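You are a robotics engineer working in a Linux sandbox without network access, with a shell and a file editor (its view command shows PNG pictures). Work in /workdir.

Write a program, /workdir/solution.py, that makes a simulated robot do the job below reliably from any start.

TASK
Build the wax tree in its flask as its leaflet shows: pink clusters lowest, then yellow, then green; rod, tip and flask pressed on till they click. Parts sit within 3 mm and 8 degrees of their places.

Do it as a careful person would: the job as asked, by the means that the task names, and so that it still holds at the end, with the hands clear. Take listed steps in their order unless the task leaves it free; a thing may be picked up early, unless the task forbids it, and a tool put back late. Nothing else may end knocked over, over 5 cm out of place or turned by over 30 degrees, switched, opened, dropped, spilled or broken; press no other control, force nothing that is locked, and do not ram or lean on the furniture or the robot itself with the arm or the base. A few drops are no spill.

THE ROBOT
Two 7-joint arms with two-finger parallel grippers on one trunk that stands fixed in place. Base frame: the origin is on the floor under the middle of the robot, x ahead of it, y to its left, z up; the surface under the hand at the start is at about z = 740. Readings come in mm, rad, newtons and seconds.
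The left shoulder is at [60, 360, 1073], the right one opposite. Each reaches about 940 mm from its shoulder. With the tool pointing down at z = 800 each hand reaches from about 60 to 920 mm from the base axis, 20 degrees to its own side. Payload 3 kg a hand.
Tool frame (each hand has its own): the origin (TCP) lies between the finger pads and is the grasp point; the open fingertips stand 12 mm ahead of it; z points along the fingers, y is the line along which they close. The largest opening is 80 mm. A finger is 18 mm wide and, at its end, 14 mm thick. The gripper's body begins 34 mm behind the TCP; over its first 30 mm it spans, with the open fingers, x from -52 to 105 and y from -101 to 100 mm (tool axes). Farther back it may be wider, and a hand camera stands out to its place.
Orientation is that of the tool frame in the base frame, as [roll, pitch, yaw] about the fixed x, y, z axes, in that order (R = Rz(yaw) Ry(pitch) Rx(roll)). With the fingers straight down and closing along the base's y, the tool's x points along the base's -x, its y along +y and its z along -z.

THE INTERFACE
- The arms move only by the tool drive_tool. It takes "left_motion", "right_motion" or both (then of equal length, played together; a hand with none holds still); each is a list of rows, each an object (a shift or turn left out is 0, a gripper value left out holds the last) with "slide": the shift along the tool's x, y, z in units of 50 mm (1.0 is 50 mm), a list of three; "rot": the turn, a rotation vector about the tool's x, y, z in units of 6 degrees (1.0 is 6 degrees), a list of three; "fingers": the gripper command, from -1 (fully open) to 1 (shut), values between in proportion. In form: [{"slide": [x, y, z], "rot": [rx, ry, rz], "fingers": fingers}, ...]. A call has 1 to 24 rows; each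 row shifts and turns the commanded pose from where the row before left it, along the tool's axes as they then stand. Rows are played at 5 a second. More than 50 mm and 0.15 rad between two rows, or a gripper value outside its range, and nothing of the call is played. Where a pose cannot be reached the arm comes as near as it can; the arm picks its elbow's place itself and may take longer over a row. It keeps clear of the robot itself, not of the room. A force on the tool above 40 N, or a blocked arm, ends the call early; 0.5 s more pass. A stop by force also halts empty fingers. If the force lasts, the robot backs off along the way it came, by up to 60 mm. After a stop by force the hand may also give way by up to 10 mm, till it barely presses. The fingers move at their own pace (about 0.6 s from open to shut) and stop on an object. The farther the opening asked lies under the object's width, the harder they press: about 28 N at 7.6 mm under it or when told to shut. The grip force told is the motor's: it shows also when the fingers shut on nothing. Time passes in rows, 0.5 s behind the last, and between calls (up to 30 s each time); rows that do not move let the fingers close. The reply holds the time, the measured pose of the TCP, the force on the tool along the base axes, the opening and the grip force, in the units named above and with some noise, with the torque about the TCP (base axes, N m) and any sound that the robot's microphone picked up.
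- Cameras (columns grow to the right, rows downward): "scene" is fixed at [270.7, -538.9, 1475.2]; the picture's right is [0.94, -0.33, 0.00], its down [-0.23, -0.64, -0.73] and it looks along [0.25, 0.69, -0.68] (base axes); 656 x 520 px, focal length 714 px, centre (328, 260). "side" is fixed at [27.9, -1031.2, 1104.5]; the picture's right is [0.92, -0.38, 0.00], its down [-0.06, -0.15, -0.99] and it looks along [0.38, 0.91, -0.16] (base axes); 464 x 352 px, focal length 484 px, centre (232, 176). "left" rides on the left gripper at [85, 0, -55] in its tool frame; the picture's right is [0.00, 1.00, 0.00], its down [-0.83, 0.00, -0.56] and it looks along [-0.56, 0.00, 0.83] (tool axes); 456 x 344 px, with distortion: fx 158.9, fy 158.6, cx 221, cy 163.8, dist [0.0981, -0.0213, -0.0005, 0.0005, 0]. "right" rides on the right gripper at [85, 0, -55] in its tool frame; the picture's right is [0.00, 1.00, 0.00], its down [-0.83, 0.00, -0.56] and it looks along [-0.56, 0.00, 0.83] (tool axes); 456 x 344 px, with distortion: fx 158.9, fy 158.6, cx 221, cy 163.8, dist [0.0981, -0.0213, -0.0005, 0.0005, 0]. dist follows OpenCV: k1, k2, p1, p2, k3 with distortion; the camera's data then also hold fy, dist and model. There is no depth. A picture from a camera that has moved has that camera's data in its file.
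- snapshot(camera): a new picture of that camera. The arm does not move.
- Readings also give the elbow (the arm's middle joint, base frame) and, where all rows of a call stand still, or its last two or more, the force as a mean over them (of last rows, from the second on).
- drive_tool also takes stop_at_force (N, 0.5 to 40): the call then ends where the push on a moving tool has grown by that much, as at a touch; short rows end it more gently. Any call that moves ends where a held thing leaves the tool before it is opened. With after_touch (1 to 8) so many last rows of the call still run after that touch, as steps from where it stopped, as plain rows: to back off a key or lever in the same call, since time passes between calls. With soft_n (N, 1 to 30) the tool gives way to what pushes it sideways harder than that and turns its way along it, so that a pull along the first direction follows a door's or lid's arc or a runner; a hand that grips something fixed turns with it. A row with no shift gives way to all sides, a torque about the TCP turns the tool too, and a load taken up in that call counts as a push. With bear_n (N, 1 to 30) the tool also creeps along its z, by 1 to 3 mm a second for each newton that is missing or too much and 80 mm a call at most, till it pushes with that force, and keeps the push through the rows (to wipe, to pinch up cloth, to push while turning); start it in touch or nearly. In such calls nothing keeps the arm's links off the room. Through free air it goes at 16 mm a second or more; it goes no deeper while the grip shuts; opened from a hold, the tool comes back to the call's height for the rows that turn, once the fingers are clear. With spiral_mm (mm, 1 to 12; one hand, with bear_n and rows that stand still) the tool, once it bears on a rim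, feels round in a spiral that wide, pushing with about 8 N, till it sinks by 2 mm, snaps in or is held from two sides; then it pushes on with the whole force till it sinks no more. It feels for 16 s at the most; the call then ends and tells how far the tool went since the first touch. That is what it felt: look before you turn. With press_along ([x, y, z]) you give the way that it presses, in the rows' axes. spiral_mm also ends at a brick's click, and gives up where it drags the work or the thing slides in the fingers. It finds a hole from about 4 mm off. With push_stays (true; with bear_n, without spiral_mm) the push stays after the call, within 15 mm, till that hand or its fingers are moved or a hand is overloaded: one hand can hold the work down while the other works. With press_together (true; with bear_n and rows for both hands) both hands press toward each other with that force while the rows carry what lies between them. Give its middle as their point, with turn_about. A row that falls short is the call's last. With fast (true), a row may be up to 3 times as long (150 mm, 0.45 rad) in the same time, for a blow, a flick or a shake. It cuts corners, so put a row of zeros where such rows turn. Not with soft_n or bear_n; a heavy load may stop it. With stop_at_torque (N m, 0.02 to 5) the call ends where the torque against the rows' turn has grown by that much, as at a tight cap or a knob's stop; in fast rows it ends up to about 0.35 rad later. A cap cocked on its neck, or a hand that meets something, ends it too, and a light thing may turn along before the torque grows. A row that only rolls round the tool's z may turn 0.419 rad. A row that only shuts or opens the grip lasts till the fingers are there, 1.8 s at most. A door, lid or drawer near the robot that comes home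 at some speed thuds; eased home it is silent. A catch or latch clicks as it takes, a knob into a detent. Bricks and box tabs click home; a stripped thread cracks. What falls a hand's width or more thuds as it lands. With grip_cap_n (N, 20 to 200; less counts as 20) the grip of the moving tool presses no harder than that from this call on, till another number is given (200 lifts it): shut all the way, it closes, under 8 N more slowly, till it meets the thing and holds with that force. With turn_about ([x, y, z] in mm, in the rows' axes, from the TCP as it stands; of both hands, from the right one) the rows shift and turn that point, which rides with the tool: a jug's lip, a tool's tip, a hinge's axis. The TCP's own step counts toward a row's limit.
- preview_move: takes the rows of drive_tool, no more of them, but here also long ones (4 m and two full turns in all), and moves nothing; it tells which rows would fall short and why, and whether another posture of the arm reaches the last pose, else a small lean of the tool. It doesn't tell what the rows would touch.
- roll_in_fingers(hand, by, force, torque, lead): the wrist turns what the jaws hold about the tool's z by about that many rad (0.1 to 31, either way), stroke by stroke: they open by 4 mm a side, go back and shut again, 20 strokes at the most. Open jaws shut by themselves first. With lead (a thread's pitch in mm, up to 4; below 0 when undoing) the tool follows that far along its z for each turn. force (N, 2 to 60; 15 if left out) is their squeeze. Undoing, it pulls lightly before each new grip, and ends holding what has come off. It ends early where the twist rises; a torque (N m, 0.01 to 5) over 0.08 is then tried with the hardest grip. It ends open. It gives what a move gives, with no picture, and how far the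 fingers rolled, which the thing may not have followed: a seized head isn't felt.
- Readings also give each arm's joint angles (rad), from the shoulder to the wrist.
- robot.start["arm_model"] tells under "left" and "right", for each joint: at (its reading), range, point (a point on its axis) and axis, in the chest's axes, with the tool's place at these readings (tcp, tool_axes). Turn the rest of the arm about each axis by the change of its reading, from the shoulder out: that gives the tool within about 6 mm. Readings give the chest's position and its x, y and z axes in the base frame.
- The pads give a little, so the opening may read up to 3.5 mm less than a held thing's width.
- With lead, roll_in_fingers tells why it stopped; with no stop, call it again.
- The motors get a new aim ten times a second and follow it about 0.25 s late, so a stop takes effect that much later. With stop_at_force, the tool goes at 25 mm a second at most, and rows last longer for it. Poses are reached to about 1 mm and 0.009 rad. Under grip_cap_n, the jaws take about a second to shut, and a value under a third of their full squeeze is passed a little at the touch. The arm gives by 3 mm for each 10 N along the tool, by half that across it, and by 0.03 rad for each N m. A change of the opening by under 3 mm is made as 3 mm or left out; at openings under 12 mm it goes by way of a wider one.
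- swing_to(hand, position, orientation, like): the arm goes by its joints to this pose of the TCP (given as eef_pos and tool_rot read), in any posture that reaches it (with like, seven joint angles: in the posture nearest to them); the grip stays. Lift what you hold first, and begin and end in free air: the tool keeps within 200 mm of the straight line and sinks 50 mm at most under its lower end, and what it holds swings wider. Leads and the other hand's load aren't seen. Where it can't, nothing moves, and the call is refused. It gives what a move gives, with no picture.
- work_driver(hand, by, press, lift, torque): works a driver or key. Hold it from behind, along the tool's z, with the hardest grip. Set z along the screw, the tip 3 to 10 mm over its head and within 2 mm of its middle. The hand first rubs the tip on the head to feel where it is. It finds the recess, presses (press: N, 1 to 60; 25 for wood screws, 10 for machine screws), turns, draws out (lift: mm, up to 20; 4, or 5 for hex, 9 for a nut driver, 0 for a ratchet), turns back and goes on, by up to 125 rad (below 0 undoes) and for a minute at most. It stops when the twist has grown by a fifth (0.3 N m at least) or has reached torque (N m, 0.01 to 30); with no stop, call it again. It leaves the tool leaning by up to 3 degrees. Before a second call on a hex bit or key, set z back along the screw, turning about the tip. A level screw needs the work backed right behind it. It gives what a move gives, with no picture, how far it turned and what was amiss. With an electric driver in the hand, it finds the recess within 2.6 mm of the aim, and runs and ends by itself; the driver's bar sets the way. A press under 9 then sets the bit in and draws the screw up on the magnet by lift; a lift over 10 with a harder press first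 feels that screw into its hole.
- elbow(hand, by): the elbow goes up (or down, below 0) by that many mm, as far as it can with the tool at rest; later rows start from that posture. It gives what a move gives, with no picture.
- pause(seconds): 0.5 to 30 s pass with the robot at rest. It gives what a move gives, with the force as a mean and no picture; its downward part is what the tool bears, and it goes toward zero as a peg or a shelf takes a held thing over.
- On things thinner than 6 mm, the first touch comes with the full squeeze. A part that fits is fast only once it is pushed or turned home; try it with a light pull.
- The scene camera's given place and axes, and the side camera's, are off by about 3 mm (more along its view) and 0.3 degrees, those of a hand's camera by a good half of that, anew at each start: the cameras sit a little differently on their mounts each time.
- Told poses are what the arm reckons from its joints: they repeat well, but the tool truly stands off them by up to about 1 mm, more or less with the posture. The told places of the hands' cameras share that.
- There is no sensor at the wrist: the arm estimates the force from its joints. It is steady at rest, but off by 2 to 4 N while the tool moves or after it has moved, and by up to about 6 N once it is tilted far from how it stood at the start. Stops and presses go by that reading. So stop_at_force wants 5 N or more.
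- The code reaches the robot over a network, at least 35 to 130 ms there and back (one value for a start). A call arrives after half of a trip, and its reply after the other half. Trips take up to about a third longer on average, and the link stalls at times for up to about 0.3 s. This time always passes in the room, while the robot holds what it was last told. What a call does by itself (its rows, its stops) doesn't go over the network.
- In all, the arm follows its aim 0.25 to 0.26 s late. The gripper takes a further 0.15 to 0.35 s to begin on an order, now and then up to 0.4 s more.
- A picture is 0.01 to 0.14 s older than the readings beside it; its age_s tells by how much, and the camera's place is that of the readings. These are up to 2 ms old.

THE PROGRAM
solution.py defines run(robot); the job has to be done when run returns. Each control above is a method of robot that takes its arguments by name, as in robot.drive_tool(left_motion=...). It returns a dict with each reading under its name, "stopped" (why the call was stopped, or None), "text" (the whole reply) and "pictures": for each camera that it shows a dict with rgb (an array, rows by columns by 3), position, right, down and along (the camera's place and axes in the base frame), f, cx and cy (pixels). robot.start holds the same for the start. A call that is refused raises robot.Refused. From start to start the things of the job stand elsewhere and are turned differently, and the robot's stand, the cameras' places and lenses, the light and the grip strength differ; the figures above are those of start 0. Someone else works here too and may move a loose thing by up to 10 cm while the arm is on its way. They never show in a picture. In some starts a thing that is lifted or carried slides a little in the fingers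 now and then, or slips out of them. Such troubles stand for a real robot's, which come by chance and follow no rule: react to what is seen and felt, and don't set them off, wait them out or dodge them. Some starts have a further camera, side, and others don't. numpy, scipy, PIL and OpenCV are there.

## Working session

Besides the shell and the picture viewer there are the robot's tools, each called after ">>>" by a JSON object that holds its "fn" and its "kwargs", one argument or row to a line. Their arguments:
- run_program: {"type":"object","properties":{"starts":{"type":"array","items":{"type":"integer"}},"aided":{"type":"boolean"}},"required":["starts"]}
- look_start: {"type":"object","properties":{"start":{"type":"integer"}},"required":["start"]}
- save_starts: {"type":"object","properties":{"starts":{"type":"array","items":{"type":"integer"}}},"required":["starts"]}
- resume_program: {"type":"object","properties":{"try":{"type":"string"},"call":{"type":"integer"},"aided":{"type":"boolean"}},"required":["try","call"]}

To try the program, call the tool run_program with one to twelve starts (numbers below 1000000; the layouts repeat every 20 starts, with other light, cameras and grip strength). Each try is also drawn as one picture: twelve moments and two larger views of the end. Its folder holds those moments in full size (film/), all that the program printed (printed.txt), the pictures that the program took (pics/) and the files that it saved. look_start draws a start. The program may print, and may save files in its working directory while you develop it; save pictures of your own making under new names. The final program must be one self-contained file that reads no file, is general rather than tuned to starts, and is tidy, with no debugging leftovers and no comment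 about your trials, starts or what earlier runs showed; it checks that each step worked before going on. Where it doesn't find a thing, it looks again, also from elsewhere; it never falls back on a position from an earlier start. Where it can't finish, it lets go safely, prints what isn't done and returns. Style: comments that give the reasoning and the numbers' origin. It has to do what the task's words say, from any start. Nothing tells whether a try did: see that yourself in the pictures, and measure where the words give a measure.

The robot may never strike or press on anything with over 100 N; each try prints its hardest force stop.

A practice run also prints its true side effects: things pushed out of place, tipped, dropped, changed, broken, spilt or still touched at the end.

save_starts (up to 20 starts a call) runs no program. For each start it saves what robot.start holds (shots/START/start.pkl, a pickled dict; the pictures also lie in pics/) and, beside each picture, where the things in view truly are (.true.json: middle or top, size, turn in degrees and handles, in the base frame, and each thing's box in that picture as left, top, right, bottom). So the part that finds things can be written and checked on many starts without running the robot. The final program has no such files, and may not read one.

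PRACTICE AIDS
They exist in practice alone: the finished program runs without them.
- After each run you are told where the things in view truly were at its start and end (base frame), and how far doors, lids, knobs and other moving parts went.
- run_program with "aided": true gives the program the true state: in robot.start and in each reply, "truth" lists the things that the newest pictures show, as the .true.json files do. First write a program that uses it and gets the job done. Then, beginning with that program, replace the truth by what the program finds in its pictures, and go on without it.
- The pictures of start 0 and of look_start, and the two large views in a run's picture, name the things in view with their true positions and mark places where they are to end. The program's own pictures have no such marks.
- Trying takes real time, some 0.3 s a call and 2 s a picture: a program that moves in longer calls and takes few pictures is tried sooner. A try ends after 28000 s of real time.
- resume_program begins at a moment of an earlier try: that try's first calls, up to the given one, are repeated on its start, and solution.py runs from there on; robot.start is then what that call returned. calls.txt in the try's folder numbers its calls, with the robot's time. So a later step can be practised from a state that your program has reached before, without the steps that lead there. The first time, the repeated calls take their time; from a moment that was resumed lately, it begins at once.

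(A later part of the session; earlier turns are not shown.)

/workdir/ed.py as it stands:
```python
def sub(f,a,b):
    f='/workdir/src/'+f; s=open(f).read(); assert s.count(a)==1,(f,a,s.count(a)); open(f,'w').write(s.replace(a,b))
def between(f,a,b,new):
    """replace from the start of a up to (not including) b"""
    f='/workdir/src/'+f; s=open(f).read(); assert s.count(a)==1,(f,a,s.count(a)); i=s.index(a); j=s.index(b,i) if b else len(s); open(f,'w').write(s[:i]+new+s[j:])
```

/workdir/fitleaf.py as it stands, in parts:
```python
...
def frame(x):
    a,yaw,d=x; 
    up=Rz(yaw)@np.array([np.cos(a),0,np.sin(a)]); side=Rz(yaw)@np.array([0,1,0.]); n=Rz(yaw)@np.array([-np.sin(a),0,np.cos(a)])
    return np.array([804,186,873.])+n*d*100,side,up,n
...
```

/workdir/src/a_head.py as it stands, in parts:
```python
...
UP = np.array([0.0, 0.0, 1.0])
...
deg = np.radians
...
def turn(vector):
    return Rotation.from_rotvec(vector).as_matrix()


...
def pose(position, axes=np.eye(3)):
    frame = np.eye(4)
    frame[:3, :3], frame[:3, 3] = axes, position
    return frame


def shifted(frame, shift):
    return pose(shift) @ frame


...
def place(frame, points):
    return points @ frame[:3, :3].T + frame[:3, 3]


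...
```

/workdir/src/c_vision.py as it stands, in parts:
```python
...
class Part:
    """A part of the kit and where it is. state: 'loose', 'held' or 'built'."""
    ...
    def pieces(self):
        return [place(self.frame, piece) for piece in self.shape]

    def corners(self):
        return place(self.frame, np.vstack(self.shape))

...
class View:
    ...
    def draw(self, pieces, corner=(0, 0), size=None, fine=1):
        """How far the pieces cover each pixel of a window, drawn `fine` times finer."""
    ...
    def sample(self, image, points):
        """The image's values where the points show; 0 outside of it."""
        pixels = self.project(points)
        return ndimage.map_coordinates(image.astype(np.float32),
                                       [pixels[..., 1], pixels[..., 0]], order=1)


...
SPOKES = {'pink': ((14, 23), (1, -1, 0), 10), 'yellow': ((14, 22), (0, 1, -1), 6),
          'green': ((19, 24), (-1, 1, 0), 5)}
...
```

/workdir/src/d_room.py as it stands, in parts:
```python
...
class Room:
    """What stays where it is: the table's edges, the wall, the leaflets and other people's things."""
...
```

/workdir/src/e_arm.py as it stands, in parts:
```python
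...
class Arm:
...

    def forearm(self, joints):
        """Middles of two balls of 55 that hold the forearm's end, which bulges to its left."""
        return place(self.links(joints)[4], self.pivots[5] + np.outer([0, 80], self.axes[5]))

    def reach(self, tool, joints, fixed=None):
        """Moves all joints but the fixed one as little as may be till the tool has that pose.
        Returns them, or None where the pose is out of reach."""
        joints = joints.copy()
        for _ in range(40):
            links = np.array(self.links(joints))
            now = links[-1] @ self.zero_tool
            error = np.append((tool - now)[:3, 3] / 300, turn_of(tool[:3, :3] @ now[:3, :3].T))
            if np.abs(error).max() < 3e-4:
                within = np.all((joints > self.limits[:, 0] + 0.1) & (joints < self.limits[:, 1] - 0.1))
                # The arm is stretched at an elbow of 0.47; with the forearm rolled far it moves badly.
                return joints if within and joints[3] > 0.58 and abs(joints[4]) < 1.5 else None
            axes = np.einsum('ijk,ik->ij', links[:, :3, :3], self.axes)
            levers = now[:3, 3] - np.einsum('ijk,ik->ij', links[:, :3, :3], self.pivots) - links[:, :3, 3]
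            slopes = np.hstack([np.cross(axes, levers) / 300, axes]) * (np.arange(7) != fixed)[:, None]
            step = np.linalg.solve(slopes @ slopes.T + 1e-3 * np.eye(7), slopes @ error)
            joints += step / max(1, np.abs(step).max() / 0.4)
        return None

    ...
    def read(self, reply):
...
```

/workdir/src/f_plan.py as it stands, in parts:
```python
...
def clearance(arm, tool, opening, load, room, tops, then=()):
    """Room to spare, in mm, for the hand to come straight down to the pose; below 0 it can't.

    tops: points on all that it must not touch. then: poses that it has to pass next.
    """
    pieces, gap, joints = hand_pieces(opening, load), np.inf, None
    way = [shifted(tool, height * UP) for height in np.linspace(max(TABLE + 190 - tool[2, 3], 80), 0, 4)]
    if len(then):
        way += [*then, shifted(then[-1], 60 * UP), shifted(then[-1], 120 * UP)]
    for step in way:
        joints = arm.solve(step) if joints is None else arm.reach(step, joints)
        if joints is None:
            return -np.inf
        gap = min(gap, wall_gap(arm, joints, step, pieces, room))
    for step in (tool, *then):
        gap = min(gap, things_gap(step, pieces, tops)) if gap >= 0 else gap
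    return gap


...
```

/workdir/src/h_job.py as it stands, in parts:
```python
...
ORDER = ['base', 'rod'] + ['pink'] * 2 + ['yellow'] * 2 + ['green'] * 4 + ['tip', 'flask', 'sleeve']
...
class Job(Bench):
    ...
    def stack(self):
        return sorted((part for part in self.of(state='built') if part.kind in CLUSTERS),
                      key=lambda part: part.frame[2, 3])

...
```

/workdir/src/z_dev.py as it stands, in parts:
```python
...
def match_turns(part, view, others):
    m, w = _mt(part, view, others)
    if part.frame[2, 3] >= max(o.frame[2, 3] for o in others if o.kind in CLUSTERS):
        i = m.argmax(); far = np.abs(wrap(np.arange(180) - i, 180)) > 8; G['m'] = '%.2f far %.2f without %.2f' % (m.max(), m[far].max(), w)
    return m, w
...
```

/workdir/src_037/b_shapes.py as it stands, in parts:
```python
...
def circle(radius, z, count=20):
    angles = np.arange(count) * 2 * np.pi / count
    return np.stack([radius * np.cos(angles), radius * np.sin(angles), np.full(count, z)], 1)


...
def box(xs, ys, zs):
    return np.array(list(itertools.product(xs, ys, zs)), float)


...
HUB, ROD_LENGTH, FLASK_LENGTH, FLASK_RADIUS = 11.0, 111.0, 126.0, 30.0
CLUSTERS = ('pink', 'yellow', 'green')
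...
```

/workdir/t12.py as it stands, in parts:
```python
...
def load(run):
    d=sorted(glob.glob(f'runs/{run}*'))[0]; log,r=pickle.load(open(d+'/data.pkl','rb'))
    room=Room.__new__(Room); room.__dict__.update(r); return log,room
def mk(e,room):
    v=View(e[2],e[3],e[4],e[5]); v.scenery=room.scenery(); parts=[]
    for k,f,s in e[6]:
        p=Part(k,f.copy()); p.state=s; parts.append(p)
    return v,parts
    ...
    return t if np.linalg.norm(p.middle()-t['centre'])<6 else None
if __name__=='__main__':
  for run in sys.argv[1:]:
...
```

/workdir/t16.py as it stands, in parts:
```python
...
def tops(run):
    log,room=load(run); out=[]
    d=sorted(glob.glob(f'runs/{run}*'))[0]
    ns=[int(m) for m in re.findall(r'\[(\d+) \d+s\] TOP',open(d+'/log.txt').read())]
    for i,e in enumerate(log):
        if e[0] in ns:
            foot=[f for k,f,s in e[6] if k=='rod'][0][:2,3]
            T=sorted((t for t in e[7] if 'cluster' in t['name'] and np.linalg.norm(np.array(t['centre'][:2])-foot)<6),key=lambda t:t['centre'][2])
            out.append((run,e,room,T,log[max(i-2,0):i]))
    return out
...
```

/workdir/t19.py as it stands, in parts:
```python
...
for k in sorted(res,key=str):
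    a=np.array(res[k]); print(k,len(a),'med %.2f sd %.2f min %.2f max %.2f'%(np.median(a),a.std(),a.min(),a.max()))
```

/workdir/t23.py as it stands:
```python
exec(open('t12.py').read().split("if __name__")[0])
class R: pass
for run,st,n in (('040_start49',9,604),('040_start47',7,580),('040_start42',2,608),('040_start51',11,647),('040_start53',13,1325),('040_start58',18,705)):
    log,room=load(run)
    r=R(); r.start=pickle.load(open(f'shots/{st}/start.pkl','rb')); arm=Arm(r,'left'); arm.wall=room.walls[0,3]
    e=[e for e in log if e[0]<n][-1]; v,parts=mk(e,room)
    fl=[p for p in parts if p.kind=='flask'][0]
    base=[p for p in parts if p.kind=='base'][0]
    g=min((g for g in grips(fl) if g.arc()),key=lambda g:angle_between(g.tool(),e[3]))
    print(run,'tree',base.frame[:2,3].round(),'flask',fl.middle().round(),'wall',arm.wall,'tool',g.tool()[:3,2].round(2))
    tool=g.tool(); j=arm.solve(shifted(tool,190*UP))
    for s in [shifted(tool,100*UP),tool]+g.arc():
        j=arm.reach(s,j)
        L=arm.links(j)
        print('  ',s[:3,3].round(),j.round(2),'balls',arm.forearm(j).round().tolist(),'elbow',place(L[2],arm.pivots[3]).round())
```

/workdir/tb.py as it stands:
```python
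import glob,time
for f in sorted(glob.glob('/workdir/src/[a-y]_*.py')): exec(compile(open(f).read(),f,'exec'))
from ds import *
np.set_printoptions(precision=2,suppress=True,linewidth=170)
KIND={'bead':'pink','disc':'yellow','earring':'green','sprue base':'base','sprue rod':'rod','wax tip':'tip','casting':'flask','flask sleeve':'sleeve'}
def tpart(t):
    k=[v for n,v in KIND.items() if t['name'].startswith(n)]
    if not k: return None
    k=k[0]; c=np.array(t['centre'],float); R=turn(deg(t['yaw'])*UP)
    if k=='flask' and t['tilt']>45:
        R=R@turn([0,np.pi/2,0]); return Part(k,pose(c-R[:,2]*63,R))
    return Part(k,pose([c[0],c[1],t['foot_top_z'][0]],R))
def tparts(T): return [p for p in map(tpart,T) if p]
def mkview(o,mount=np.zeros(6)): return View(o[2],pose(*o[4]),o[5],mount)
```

View /workdir/v/a.png

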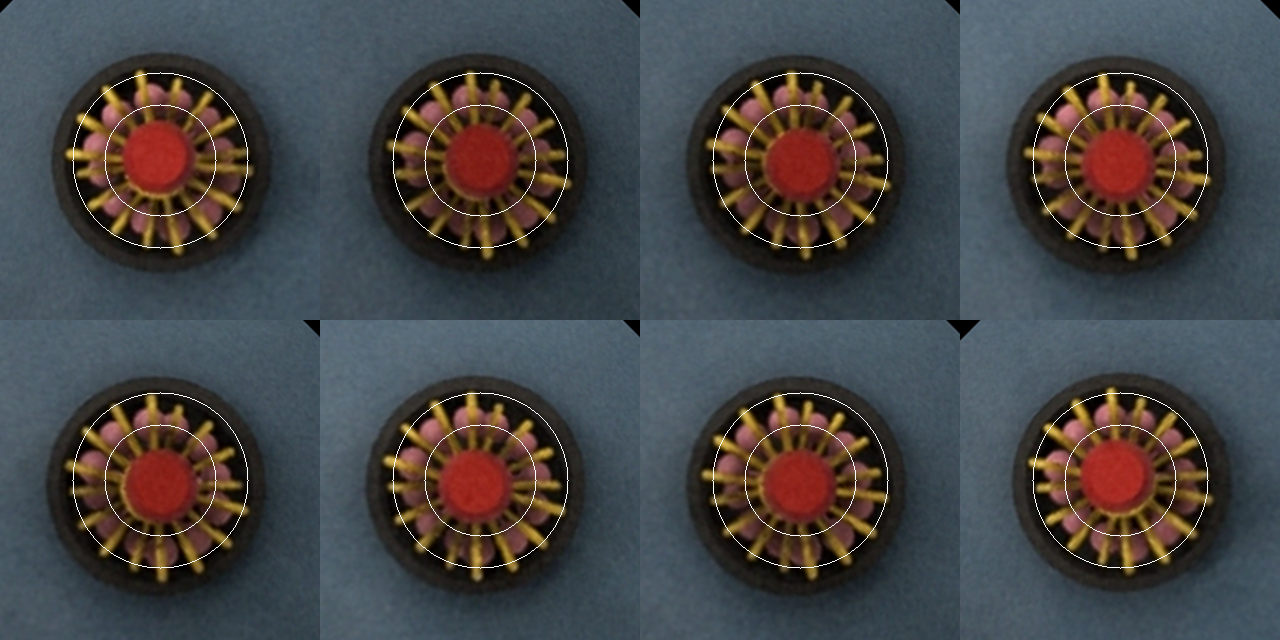

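```bash
cd /workdir; cp -r src src_040; cat > t26.py <<'E'
exec(open('t12.py').read().split("if __name__")[0])
import os,re
if not os.path.exists('tops.pkl'):
    ALL=[]
    for d in sorted(glob.glob('runs/040*')):
        log,room=load(d[5:]); ns=[int(m) for m in re.findall(r'\[(\d+) \d+s\] TURNS',open(d+'/log.txt').read())]
        for e in log:
            if e[0] in ns:
                rod=[p for p in e[6] if p[0]=='rod'][0][1]
                T=sorted((t for t in e[7] if 'cluster' in t['name'] and np.linalg.norm(np.subtract(t['centre'][:2],rod[:2,3]))<6),key=lambda t:t['centre'][2])
                ALL.append((d,e,room.__dict__,T))
    pickle.dump(ALL,open('tops.pkl','wb'))
ALL=pickle.load(open('tops.pkl','rb'))
def mt(part, view, others, R=2):
    radii, mix, spread = SPOKES[part.kind]
    ring = place(part.frame, np.stack([circle(radius, 5, 360) for radius in np.linspace(*radii, 10)]))
    def cover(parts):
        return view.sample(view.draw([piece for other in parts for piece in other.pieces()], fine=3), ring)
    def spokes(image):
        sharp, blurred = (ndimage.gaussian_filter1d(image, width, mode='wrap') for width in (1.2, spread))
        pattern = ((sharp - blurred) * known).ravel()
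        return pattern / (np.linalg.norm(pattern) + 1e-9)
    above = [other for other in others if other.kind != part.kind and other.corners()[:, 2].max() > part.frame[2, 3] + HUB + 2]
    known = ndimage.minimum_filter1d(view.sample(view.open, ring) * (1 - cover(above)), 5, mode='wrap')
    colour=view.picture['rgb'] @ np.array(mix, float); st=np.arange(-R,R+.1,.5)
    seen = np.array([spokes(view.sample(colour, ring+s)) for s in box(st,st,[0])])
    own, kin = cover([part]), cover([other for other in others if other.kind == part.kind and other is not part])
    own = np.maximum(own, np.roll(own, 180, 1))
    matches = [(seen @ spokes(np.maximum(np.roll(own, angle, 1), kin))).max() for angle in range(-90, 90)]
    return np.array(matches), (seen @ spokes(kin)).max()
if __name__=='__main__':
  for R in (0,2):
    res={}
    for d,e,r,T in ALL:
        room=Room.__new__(Room); room.__dict__.update(r); v,parts=mk(e,room); built=[p for p in parts if p.state=='built']
        st=sorted((p for p in built if p.kind in CLUSTERS),key=lambda p:p.frame[2,3])
        if len(T)!=len(st): continue
        for p,t in zip(st,T): p.frame=pose(p.frame[:3,3],turn(deg(t['yaw'])*UP))
        for dep,p in enumerate(st[::-1]):
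            if dep>={'pink': 4, 'yellow': 8, 'green': 2}[p.kind]: continue
            c,w=mt(p,v,built,R); offs=np.arange(-90,90)
            m=np.abs(offs)<(91 if dep==0 else 8); b=offs[m][c[m].argmax()]
            res.setdefault((p.kind,dep),[]).append(b)
            if dep==0:
                res.setdefault(('margin',p.kind),[]).append(c[np.abs(offs)<4].max()-c[np.abs(offs)>8].max());res.setdefault(('corr',p.kind),[]).append(c.max());res.setdefault(('over without',p.kind),[]).append(c.max()-w)
    print(R)
    for k in sorted(res,key=str):
        a=np.array(res[k]); print(' ',k,len(a),'med %.2f sd %.2f min %.2f max %.2f'%(np.median(a),a.std(),a.min(),a.max()))
E
time python3 t26.py
```

```text
0
  ('corr', 'green') 50 med 0.61 sd 0.10 min 0.31 max 0.73
  ('corr', 'pink') 13 med 0.63 sd 0.07 min 0.39 max 0.68
  ('corr', 'yellow') 34 med 0.68 sd 0.18 min 0.30 max 0.90
  ('green', 0) 50 med 0.00 sd 4.66 min -33.00 max 1.00
  ('green', 1) 41 med 0.00 sd 1.07 min -3.00 max 3.00
  ('margin', 'green') 50 med 0.05 sd 0.02 min -0.02 max 0.10
  ('margin', 'pink') 13 med 0.29 sd 0.05 min 0.18 max 0.36
  ('margin', 'yellow') 34 med 0.06 sd 0.07 min -0.10 max 0.19
  ('over without', 'green') 50 med 0.39 sd 0.14 min -0.01 max 0.73
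  ('over without', 'pink') 13 med 0.55 sd 0.10 min 0.36 max 0.68
  ('over without', 'yellow') 34 med 0.30 sd 0.27 min 0.01 max 0.90
  ('pink', 0) 13 med 0.00 sd 0.39 min -1.00 max 1.00
  ('pink', 1) 15 med 0.00 sd 0.34 min 0.00 max 1.00
  ('pink', 2) 34 med 0.00 sd 1.59 min -3.00 max 5.00
  ('pink', 3) 35 med 0.00 sd 1.76 min -2.00 max 3.00
  ('yellow', 0) 34 med 0.00 sd 24.65 min -68.00 max 89.00
  ('yellow', 1) 35 med 0.00 sd 0.38 min 0.00 max 1.00
  ('yellow', 2) 20 med 0.00 sd 0.50 min -1.00 max 1.00
  ('yellow', 3) 17 med 0.00 sd 0.64 min -1.00 max 1.00
  ('yellow', 4) 30 med 0.00 sd 0.70 min -1.00 max 2.00
  ('yellow', 5) 24 med 1.00 sd 0.91 min -2.00 max 2.00
2
  ('corr', 'green') 50 med 0.70 sd 0.03 min 0.59 max 0.73
  ('corr', 'pink') 13 med 0.63 sd 0.04 min 0.61 max 0.70
  ('corr', 'yellow') 34 med 0.89 sd 0.01 min 0.87 max 0.92
  ('green', 0) 50 med 0.00 sd 0.36 min -1.00 max 1.00
  ('green', 1) 41 med 0.00 sd 0.38 min -1.00 max 1.00
  ('margin', 'green') 50 med 0.07 sd 0.03 min 0.02 max 0.13
  ('margin', 'pink') 13 med 0.30 sd 0.05 min 0.21 max 0.37
  ('margin', 'yellow') 34 med 0.08 sd 0.05 min 0.04 max 0.19
  ('over without', 'green') 50 med 0.41 sd 0.11 min 0.30 max 0.73
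  ('over without', 'pink') 13 med 0.52 sd 0.11 min 0.43 max 0.70
  ('over without', 'yellow') 34 med 0.37 sd 0.23 min 0.31 max 0.92
  ('pink', 0) 13 med 0.00 sd 0.47 min -1.00 max 1.00
  ('pink', 1) 15 med 0.00 sd 0.34 min 0.00 max 1.00
  ('pink', 2) 34 med 0.00 sd 0.74 min -1.00 max 2.00
  ('pink', 3) 35 med 0.00 sd 1.66 min -4.00 max 3.00
  ('yellow', 0) 34 med 0.00 sd 0.34 min -1.00 max 1.00
  ('yellow', 1) 35 med 0.00 sd 0.33 min -1.00 max 1.00
  ('yellow', 2) 20 med 0.00 sd 0.38 min -1.00 max 1.00
  ('yellow', 3) 17 med 0.00 sd 0.54 min -1.00 max 1.00
  ('yellow', 4) 30 med 0.00 sd 1.86 min -3.00 max 7.00
  ('yellow', 5) 24 med 0.00 sd 2.28 min -7.00 max 7.00
real	0m48.651s
user	0m46.825s
sys	0m1.643s
```

```bash
cd /workdir; cat ed.py; python3 - <<'E'
from ed import *
between('c_vision','def match_turns','def calibrate','''def match_turns(part, view, others, play):
    """How well a view down the rod agrees with that cluster turned by each of -90 to 89 degrees,
    how well it agrees with the cluster not being there, and how far off its place the cluster
    seems to be. That is tried up to `play` mm each way: 1 mm off, the spokes no longer match."""
    radii, mix, spread = SPOKES[part.kind]
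    ring = place(part.frame, np.stack([circle(radius, 5, 360) for radius in np.linspace(*radii, 10)]))

    def cover(parts):
        return view.sample(view.draw([piece for other in parts for piece in other.pieces()], fine=3), ring)

    def spokes(image):
        sharp, blurred = (ndimage.gaussian_filter1d(image, width, mode='wrap') for width in (1.2, spread))
        pattern = ((sharp - blurred) * known).ravel()
        return pattern / (np.linalg.norm(pattern) + 1e-9)

    above = [other for other in others if other.kind != part.kind
             and other.corners()[:, 2].max() > part.frame[2, 3] + HUB + 2]
    known = ndimage.minimum_filter1d(view.sample(view.open, ring) * (1 - cover(above)), 5, mode='wrap')
    steps, colour = np.arange(-play, play + 0.1, 0.5), view.picture['rgb'] @ np.array(mix, float)
    shifts = box(steps, steps, (0,))
    seen = np.array([spokes(view.sample(colour, ring + shift)) for shift in shifts])
    own, kin = cover([part]), cover([other for other in others if other.kind == part.kind and other is not part])
    own = np.maximum(own, np.roll(own, 180, 1))
    matches = np.array([seen @ spokes(np.maximum(np.roll(own, angle, 1), kin)) for angle in range(-90, 90)])
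    return matches.max(1), (seen @ spokes(kin)).max(), shifts[matches.max(0).argmax()]


''')
E
cat > t27.py <<'E'
exec(open('t12.py').read().split("if __name__")[0])
ALL=pickle.load(open('tops.pkl','rb'))
SEATS_=20+11*np.arange(9)
res={}
for d,e,r,T in ALL:
    room=Room.__new__(Room); room.__dict__.update(r); v,parts=mk(e,room); built=[p for p in parts if p.state=='built']
    st=sorted((p for p in built if p.kind in CLUSTERS),key=lambda p:p.frame[2,3])
    if len(T)!=len(st): continue
    for p,t in zip(st,T): p.frame=pose(p.frame[:3,3],turn(deg(t['yaw'])*UP))
    if len(st)<8:
        k=ORDER[2+len(st)]; ph=Part(k,shifted(st[-1].frame,11*UP)); ph.state='built'
        c,w,s=match_turns(ph,v,built+[ph],2.5); res.setdefault(('absent corr',len(st)),[]).append(c.max()); res.setdefault(('absent over',len(st)),[]).append(c.max()-w)
    for dep,p in enumerate(st[::-1]):
        if dep>={'pink': 4, 'yellow': 8, 'green': 3}[p.kind]: continue
        c,w,s=match_turns(p,v,built,2.5*(dep==0)); offs=np.arange(-90,90); v.position=v.position-s
        m=np.abs(offs)<(91 if dep==0 else 8); b=offs[m][c[m].argmax()]
        res.setdefault((p.kind,dep),[]).append(b)
        if dep==0: res.setdefault(('present corr',len(st)),[]).append(c.max()); res.setdefault(('present over',len(st)),[]).append(c.max()-w)
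for k in sorted(res,key=str):
    a=np.array(res[k]); print(' ',k,len(a),'med %.2f sd %.2f min %.2f max %.2f'%(np.median(a),a.std(),a.min(),a.max()))
E
python3 t27.py
```

```text
def sub(f,a,b):
    f='/workdir/src/'+f; s=open(f).read(); assert s.count(a)==1,(f,a,s.count(a)); open(f,'w').write(s.replace(a,b))
def between(f,a,b,new):
    """replace from the start of a up to (not including) b"""
    f='/workdir/src/'+f; s=open(f).read(); assert s.count(a)==1,(f,a,s.count(a)); i=s.index(a); j=s.index(b,i) if b else len(s); open(f,'w').write(s[:i]+new+s[j:])Traceback (most recent call last):
  File "<stdin>", line 2, in <module>
  File "/workdir/ed.py", line 5, in between
    f='/workdir/src/'+f; s=open(f).read(); assert s.count(a)==1,(f,a,s.count(a)); i=s.index(a); j=s.index(b,i) if b else len(s); open(f,'w').write(s[:i]+new+s[j:])
                           ~~~~^^^
FileNotFoundError: [Errno 2] No such file or directory: '/workdir/src/c_vision'
Traceback (most recent call last):
  File "/workdir/t27.py", line 12, in <module>
    c,w,s=match_turns(ph,v,built+[ph],2.5); res.setdefault(('absent corr',len(st)),[]).append(c.max()); res.setdefault(('absent over',len(st)),[]).append(c.max()-w)
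          ~~~~~~~~~~~^^^^^^^^^^^^^^^^^^^^^
TypeError: match_turns() takes 3 positional arguments but 4 were given
```

```bash
cd /workdir; python3 - <<'E'
from ed import *
between('c_vision.py','def match_turns','def calibrate','''def match_turns(part, view, others, play):
    """How well a view down the rod agrees with that cluster turned by each of -90 to 89 degrees,
    how well it agrees with the cluster not being there, and how far off its place the cluster
    seems to be. That is tried up to `play` mm each way: 1 mm off, the spokes no longer match."""
    radii, mix, spread = SPOKES[part.kind]
    ring = place(part.frame, np.stack([circle(radius, 5, 360) for radius in np.linspace(*radii, 10)]))

    def cover(parts):
        return view.sample(view.draw([piece for other in parts for piece in other.pieces()], fine=3), ring)

    def spokes(image):
        sharp, blurred = (ndimage.gaussian_filter1d(image, width, mode='wrap') for width in (1.2, spread))
        pattern = ((sharp - blurred) * known).ravel()
        return pattern / (np.linalg.norm(pattern) + 1e-9)

    above = [other for other in others if other.kind != part.kind
             and other.corners()[:, 2].max() > part.frame[2, 3] + HUB + 2]
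    known = ndimage.minimum_filter1d(view.sample(view.open, ring) * (1 - cover(above)), 5, mode='wrap')
    steps, colour = np.arange(-play, play + 0.1, 0.5), view.picture['rgb'] @ np.array(mix, float)
    shifts = box(steps, steps, (0,))
    seen = np.array([spokes(view.sample(colour, ring + shift)) for shift in shifts])
    own, kin = cover([part]), cover([other for other in others if other.kind == part.kind and other is not part])
    own = np.maximum(own, np.roll(own, 180, 1))
    matches = np.array([seen @ spokes(np.maximum(np.roll(own, angle, 1), kin)) for angle in range(-90, 90)])
    return matches.max(1), (seen @ spokes(kin)).max(), shifts[matches.max(0).argmax()]


''')
E
python3 t27.py
```

```text
  ('absent corr', 1) 6 med 0.53 sd 0.02 min 0.49 max 0.54
  ('absent corr', 2) 7 med 0.35 sd 0.02 min 0.29 max 0.36
  ('absent corr', 3) 8 med 0.88 sd 0.01 min 0.85 max 0.89
  ('absent corr', 4) 26 med 0.24 sd 0.01 min 0.22 max 0.27
  ('absent corr', 5) 9 med 0.67 sd 0.02 min 0.65 max 0.71
  ('absent corr', 6) 11 med 0.64 sd 0.02 min 0.59 max 0.66
  ('absent corr', 7) 6 med 0.62 sd 0.02 min 0.60 max 0.64
  ('absent over', 1) 6 med -0.19 sd 0.01 min -0.20 max -0.18
  ('absent over', 2) 7 med 0.35 sd 0.02 min 0.29 max 0.36
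  ('absent over', 3) 8 med -0.01 sd 0.01 min -0.02 max 0.01
  ('absent over', 4) 26 med 0.24 sd 0.01 min 0.22 max 0.27
  ('absent over', 5) 9 med 0.00 sd 0.02 min -0.04 max 0.02
  ('absent over', 6) 11 med -0.03 sd 0.01 min -0.06 max -0.01
  ('absent over', 7) 6 med -0.04 sd 0.02 min -0.05 max -0.00
  ('green', 0) 50 med 0.00 sd 0.36 min -1.00 max 1.00
  ('green', 1) 41 med 0.00 sd 0.27 min -1.00 max 1.00
  ('green', 2) 30 med 1.50 sd 2.50 min -7.00 max 4.00
  ('pink', 0) 13 med 0.00 sd 0.47 min -1.00 max 1.00
  ('pink', 1) 15 med 0.00 sd 0.40 min 0.00 max 1.00
  ('pink', 2) 34 med 0.00 sd 0.82 min -1.00 max 2.00
  ('pink', 3) 35 med 0.00 sd 1.53 min -2.00 max 3.00
  ('present corr', 1) 6 med 0.69 sd 0.01 min 0.68 max 0.70
  ('present corr', 2) 7 med 0.61 sd 0.01 min 0.61 max 0.63
  ('present corr', 3) 8 med 0.91 sd 0.01 min 0.89 max 0.92
  ('present corr', 4) 26 med 0.89 sd 0.01 min 0.87 max 0.90
  ('present corr', 5) 9 med 0.66 sd 0.04 min 0.59 max 0.73
  ('present corr', 6) 11 med 0.72 sd 0.02 min 0.68 max 0.73
  ('present corr', 7) 6 med 0.71 sd 0.01 min 0.69 max 0.72
  ('present corr', 8) 24 med 0.70 sd 0.02 min 0.66 max 0.72
  ('present over', 1) 6 med 0.69 sd 0.01 min 0.68 max 0.70
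  ('present over', 2) 7 med 0.45 sd 0.03 min 0.43 max 0.52
  ('present over', 3) 8 med 0.91 sd 0.01 min 0.89 max 0.92
  ('present over', 4) 26 med 0.36 sd 0.02 min 0.31 max 0.39
  ('present over', 5) 9 med 0.66 sd 0.04 min 0.59 max 0.73
  ('present over', 6) 11 med 0.37 sd 0.03 min 0.32 max 0.40
  ('present over', 7) 6 med 0.34 sd 0.03 min 0.33 max 0.40
  ('present over', 8) 24 med 0.43 sd 0.04 min 0.30 max 0.50
  ('yellow', 0) 34 med 0.00 sd 0.34 min -1.00 max 1.00
  ('yellow', 1) 35 med 0.00 sd 0.29 min -1.00 max 1.00
  ('yellow', 2) 20 med 0.00 sd 0.59 min -1.00 max 1.00
  ('yellow', 3) 17 med 0.00 sd 0.58 min -1.00 max 1.00
  ('yellow', 4) 30 med 0.00 sd 0.70 min -1.00 max 2.00
  ('yellow', 5) 24 med 1.00 sd 0.80 min -1.00 max 3.00
```

```bash
cd /workdir; python3 - <<'E'
from ed import *
between('e_arm.py','    def forearm(self, joints):','    def reach(','''    def forearm(self, joints):
        """Middles of balls of 55 that hold the forearm's ends, both of which bulge to its left."""
        links = self.links(joints)
        return np.vstack([place(links[3], self.pivots[3] + np.outer([0, 75], self.axes[3])),
                          place(links[4], self.pivots[5] + np.outer([0, 80], self.axes[5]))])

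    def slack(self, joints):
        """How far the nearest joint is from the end of its useful range.
        The arm is stretched at an elbow of 0.47; with the forearm rolled far it moves badly."""
        return min(*(joints - self.limits[:, 0] - 0.05), *(self.limits[:, 1] - joints - 0.05),
                   joints[3] - 0.52, 1.56 - abs(joints[4]))

''')
between('e_arm.py','                within = np.all(','            axes = np.einsum','''                return joints if self.slack(joints) > 0 else None
''')
sub('f_plan.py','''        if joints is None:
            return -np.inf''','''        if joints is None or arm.slack(joints) < 0.07:     # a closer look may still turn the aim
            return -np.inf''')
E
cat t22.py; sed -i 's/L=arm.links(j)/L=arm.links(j); print(round(arm.wall-55-arm.forearm(j)[:,1].max()),end="")/; s/,.balls.,arm.forearm(j).round().tolist()//' t23.py; python3 t23.py | head -36 | cut -c1-100
```

```text
from t8 import *
from multiprocessing import Pool
L=pickle.load(open('layouts.pkl','rb'))
def one(n):
    r,room=mkroom(n,L[n]); self=J=Job(r); J.room=room; J.left.wall=room.walls[0,3]; J.parts=tparts(L[n])
    foot=J.of('base')[0].frame[:3,3]
    loose = [part for part in self.of(state='loose') if part.kind not in ('base', 'rod')]
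    fixed = np.vstack([self.room.things, cylinder(37, 0, 15) + foot, place(pose(foot + 6 * UP), np.vstack(SHAPES['rod']))])
    tops = np.vstack([fixed] + [part.corners() for part in loose]); out=''
    for h,ps,tp in ((90,(0,),tops),(36,np.hstack(TWIST_PITCHES[1:]),tops),(36,np.hstack(TWIST_PITCHES[1:]),fixed),(36,(30,35,60),tops),(47,np.hstack(TWIST_PITCHES[1:]),tops)):
        out+=''.join('#' if any(clearance(self.left,t,56,{},room,tp)>2 for t in twist_tools(foot+h*UP,yaw,ps)) else '.' for yaw in YAWS[:12])+' '
    tops = np.vstack([fixed, cylinder(24, 60, 108) + foot, circle(8, 124) + foot])
    bl=[part.kind for part in loose if np.linalg.norm(part.middle() - foot) < 250 and not any(grip_gap(arm, grip, self.room, tops) > 3 for arm in (self.left, self.right) for grip in grips(part))]
    return '%2d %s %s front %d foot %d left %d %s'%(n,foot[:2],out,room.front,room.foot(foot[1]),room.left,bl)
if __name__=='__main__':
    for o in Pool(2).map(one,range(20)): print(o)
040_start49 tree [490. 330.] flask [391. -70. 770.] wall 550.0 tool [ 0.    0.42 -0.91]
302   [ 390. -121.  872.] [ 1.04  0.57 -0.    1.76 -0.24  1.21 -0.42] elbow [ 182.  154. 1295.]
334   [ 390. -121.  772.] [ 1.04  0.75 -0.01  1.73 -0.25  1.05 -0.38] elbow [ 201.  123. 1247.]
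287   [ 391. -109.  800.] [ 0.93  0.57  0.04  2.   -0.18  0.73 -0.46] elbow [ 199.  166. 1295.]
240   [391. -90. 825.] [ 0.76  0.43  0.16  2.24 -0.03  0.41 -0.65] elbow [ 199.  209. 1326.]
190   [391. -65. 844.] [ 0.36  0.38  0.54  2.42  0.32  0.14 -1.05] elbow [ 216.  257. 1341.]
99   [391. -36. 855.] [-0.29  0.6   1.13  2.54  0.58 -0.1  -1.52] elbow [ 280.  349. 1314.]
-13   [392.  -6. 859.] [-0.66  1.    1.29  2.66  0.43 -0.26 -1.75] elbow [ 328.  467. 1226.]
-97   [392.  25. 855.] [-0.92  1.34  1.23  2.72  0.24 -0.22 -1.94] elbow [ 311.  564. 1119.]
040_start47 tree [630. 330.] flask [511. 122. 770.] wall 545.0 tool [-0.11  0.41 -0.91]
196   [525.  73. 872.] [ 0.64  0.46 -0.01  1.95 -0.29  1.11 -0.49] elbow [ 232.  234. 1321.]
222   [525.  73. 772.] [ 0.64  0.66 -0.02  1.92 -0.32  0.94 -0.44] elbow [ 268.  207. 1273.]
178   [522.  84. 800.] [ 0.51  0.49  0.04  2.15 -0.23  0.65 -0.55] elbow [ 251.  249. 1314.]
134   [516. 103. 825.] [ 0.3   0.36  0.19  2.35 -0.01  0.37 -0.81] elbow [ 235.  289. 1339.]
83   [510. 126. 844.] [-0.17  0.33  0.63  2.49  0.45  0.17 -1.32] elbow [ 231.  340. 1351.]
-11   [502. 154. 855.] [-0.8   0.52  1.19  2.56  0.86  0.05 -1.89] elbow [ 243.  438. 1332.]
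-119   [494. 183. 859.] [-1.16  0.87  1.36  2.63  0.88 -0.   -2.22] elbow [ 234.  560. 1264.]
-179   [486. 213. 855.] [-1.39  1.12  1.31  2.66  0.8   0.11 -2.41] elbow [ 192.  634. 1193.]
040_start42 tree [451.  -9.] flask [591. 250. 770.] wall 600.0 tool [ 0.    0.71 -0.71]
230   [591. 198. 871.] [ 0.5   0.53 -0.01  1.91 -0.71  1.24 -0.65] elbow [ 262.  250. 1305.]
249   [591. 198. 771.] [ 0.5   0.74 -0.02  1.85 -0.75  1.12 -0.56] elbow [ 300.  229. 1252.]
202   [591. 210. 800.] [ 0.36  0.57  0.03  2.01 -0.66  0.89 -0.68] elbow [ 284.  274. 1295.]
157   [591. 229. 825.] [ 0.17  0.44  0.11  2.15 -0.49  0.68 -0.9 ] elbow [ 265.  315. 1323.]
118   [591. 254. 844.] [-0.08  0.37  0.26  2.25 -0.18  0.54 -1.25] elbow [ 250.  353. 1338.]
80   [592. 283. 856.] [-0.37  0.36  0.47  2.28  0.2   0.53 -1.68] elbow [ 241.  391. 1343.]
39   [592. 313. 860.] [-0.64  0.41  0.62  2.25  0.5   0.64 -2.04] elbow [ 240.  433. 1336.]
-5   [592. 344. 855.] [-0.82  0.52  0.67  2.18  0.64  0.82 -2.27] elbow [ 244.  481. 1314.]
040_start51 tree [328. -91.] flask [551. 191. 770.] wall 550.0 tool [-0.    0.57 -0.82]
187   [551. 140. 872.] [ 0.58  0.45 -0.01  1.99 -0.55  1.13 -0.64] elbow [ 237.  245. 1322.]
212   [551. 140. 772.] [ 0.58  0.66 -0.03  1.95 -0.6   0.98 -0.55] elbow [ 277.  220. 1272.]
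163   [551. 152. 800.] [ 0.43  0.5   0.04  2.12 -0.49  0.74 -0.7 ] elbow [ 262.  264. 1311.]
119   [551. 171. 825.] [ 0.22  0.38  0.15  2.27 -0.27  0.54 -0.97] elbow [ 247.  306. 1335.]
78   [551. 195. 844.] [-0.09  0.32  0.38  2.37  0.12  0.42 -1.41] elbow [ 235.  345. 1348.]
37   [551. 224. 856.] [-0.44  0.32  0.64  2.4   0.55  0.47 -1.89] elbow [ 229.  385. 1351.]
-6   [550. 255. 859.] [-0.7   0.38  0.76  2.37  0.81  0.63 -2.24] elbow [ 229.  428. 1344.]
-53   [550. 285. 855.] [-0.86  0.5   0.76  2.31  0.89  0.83 -2.44] elbow [ 237.  478. 1321.]
```

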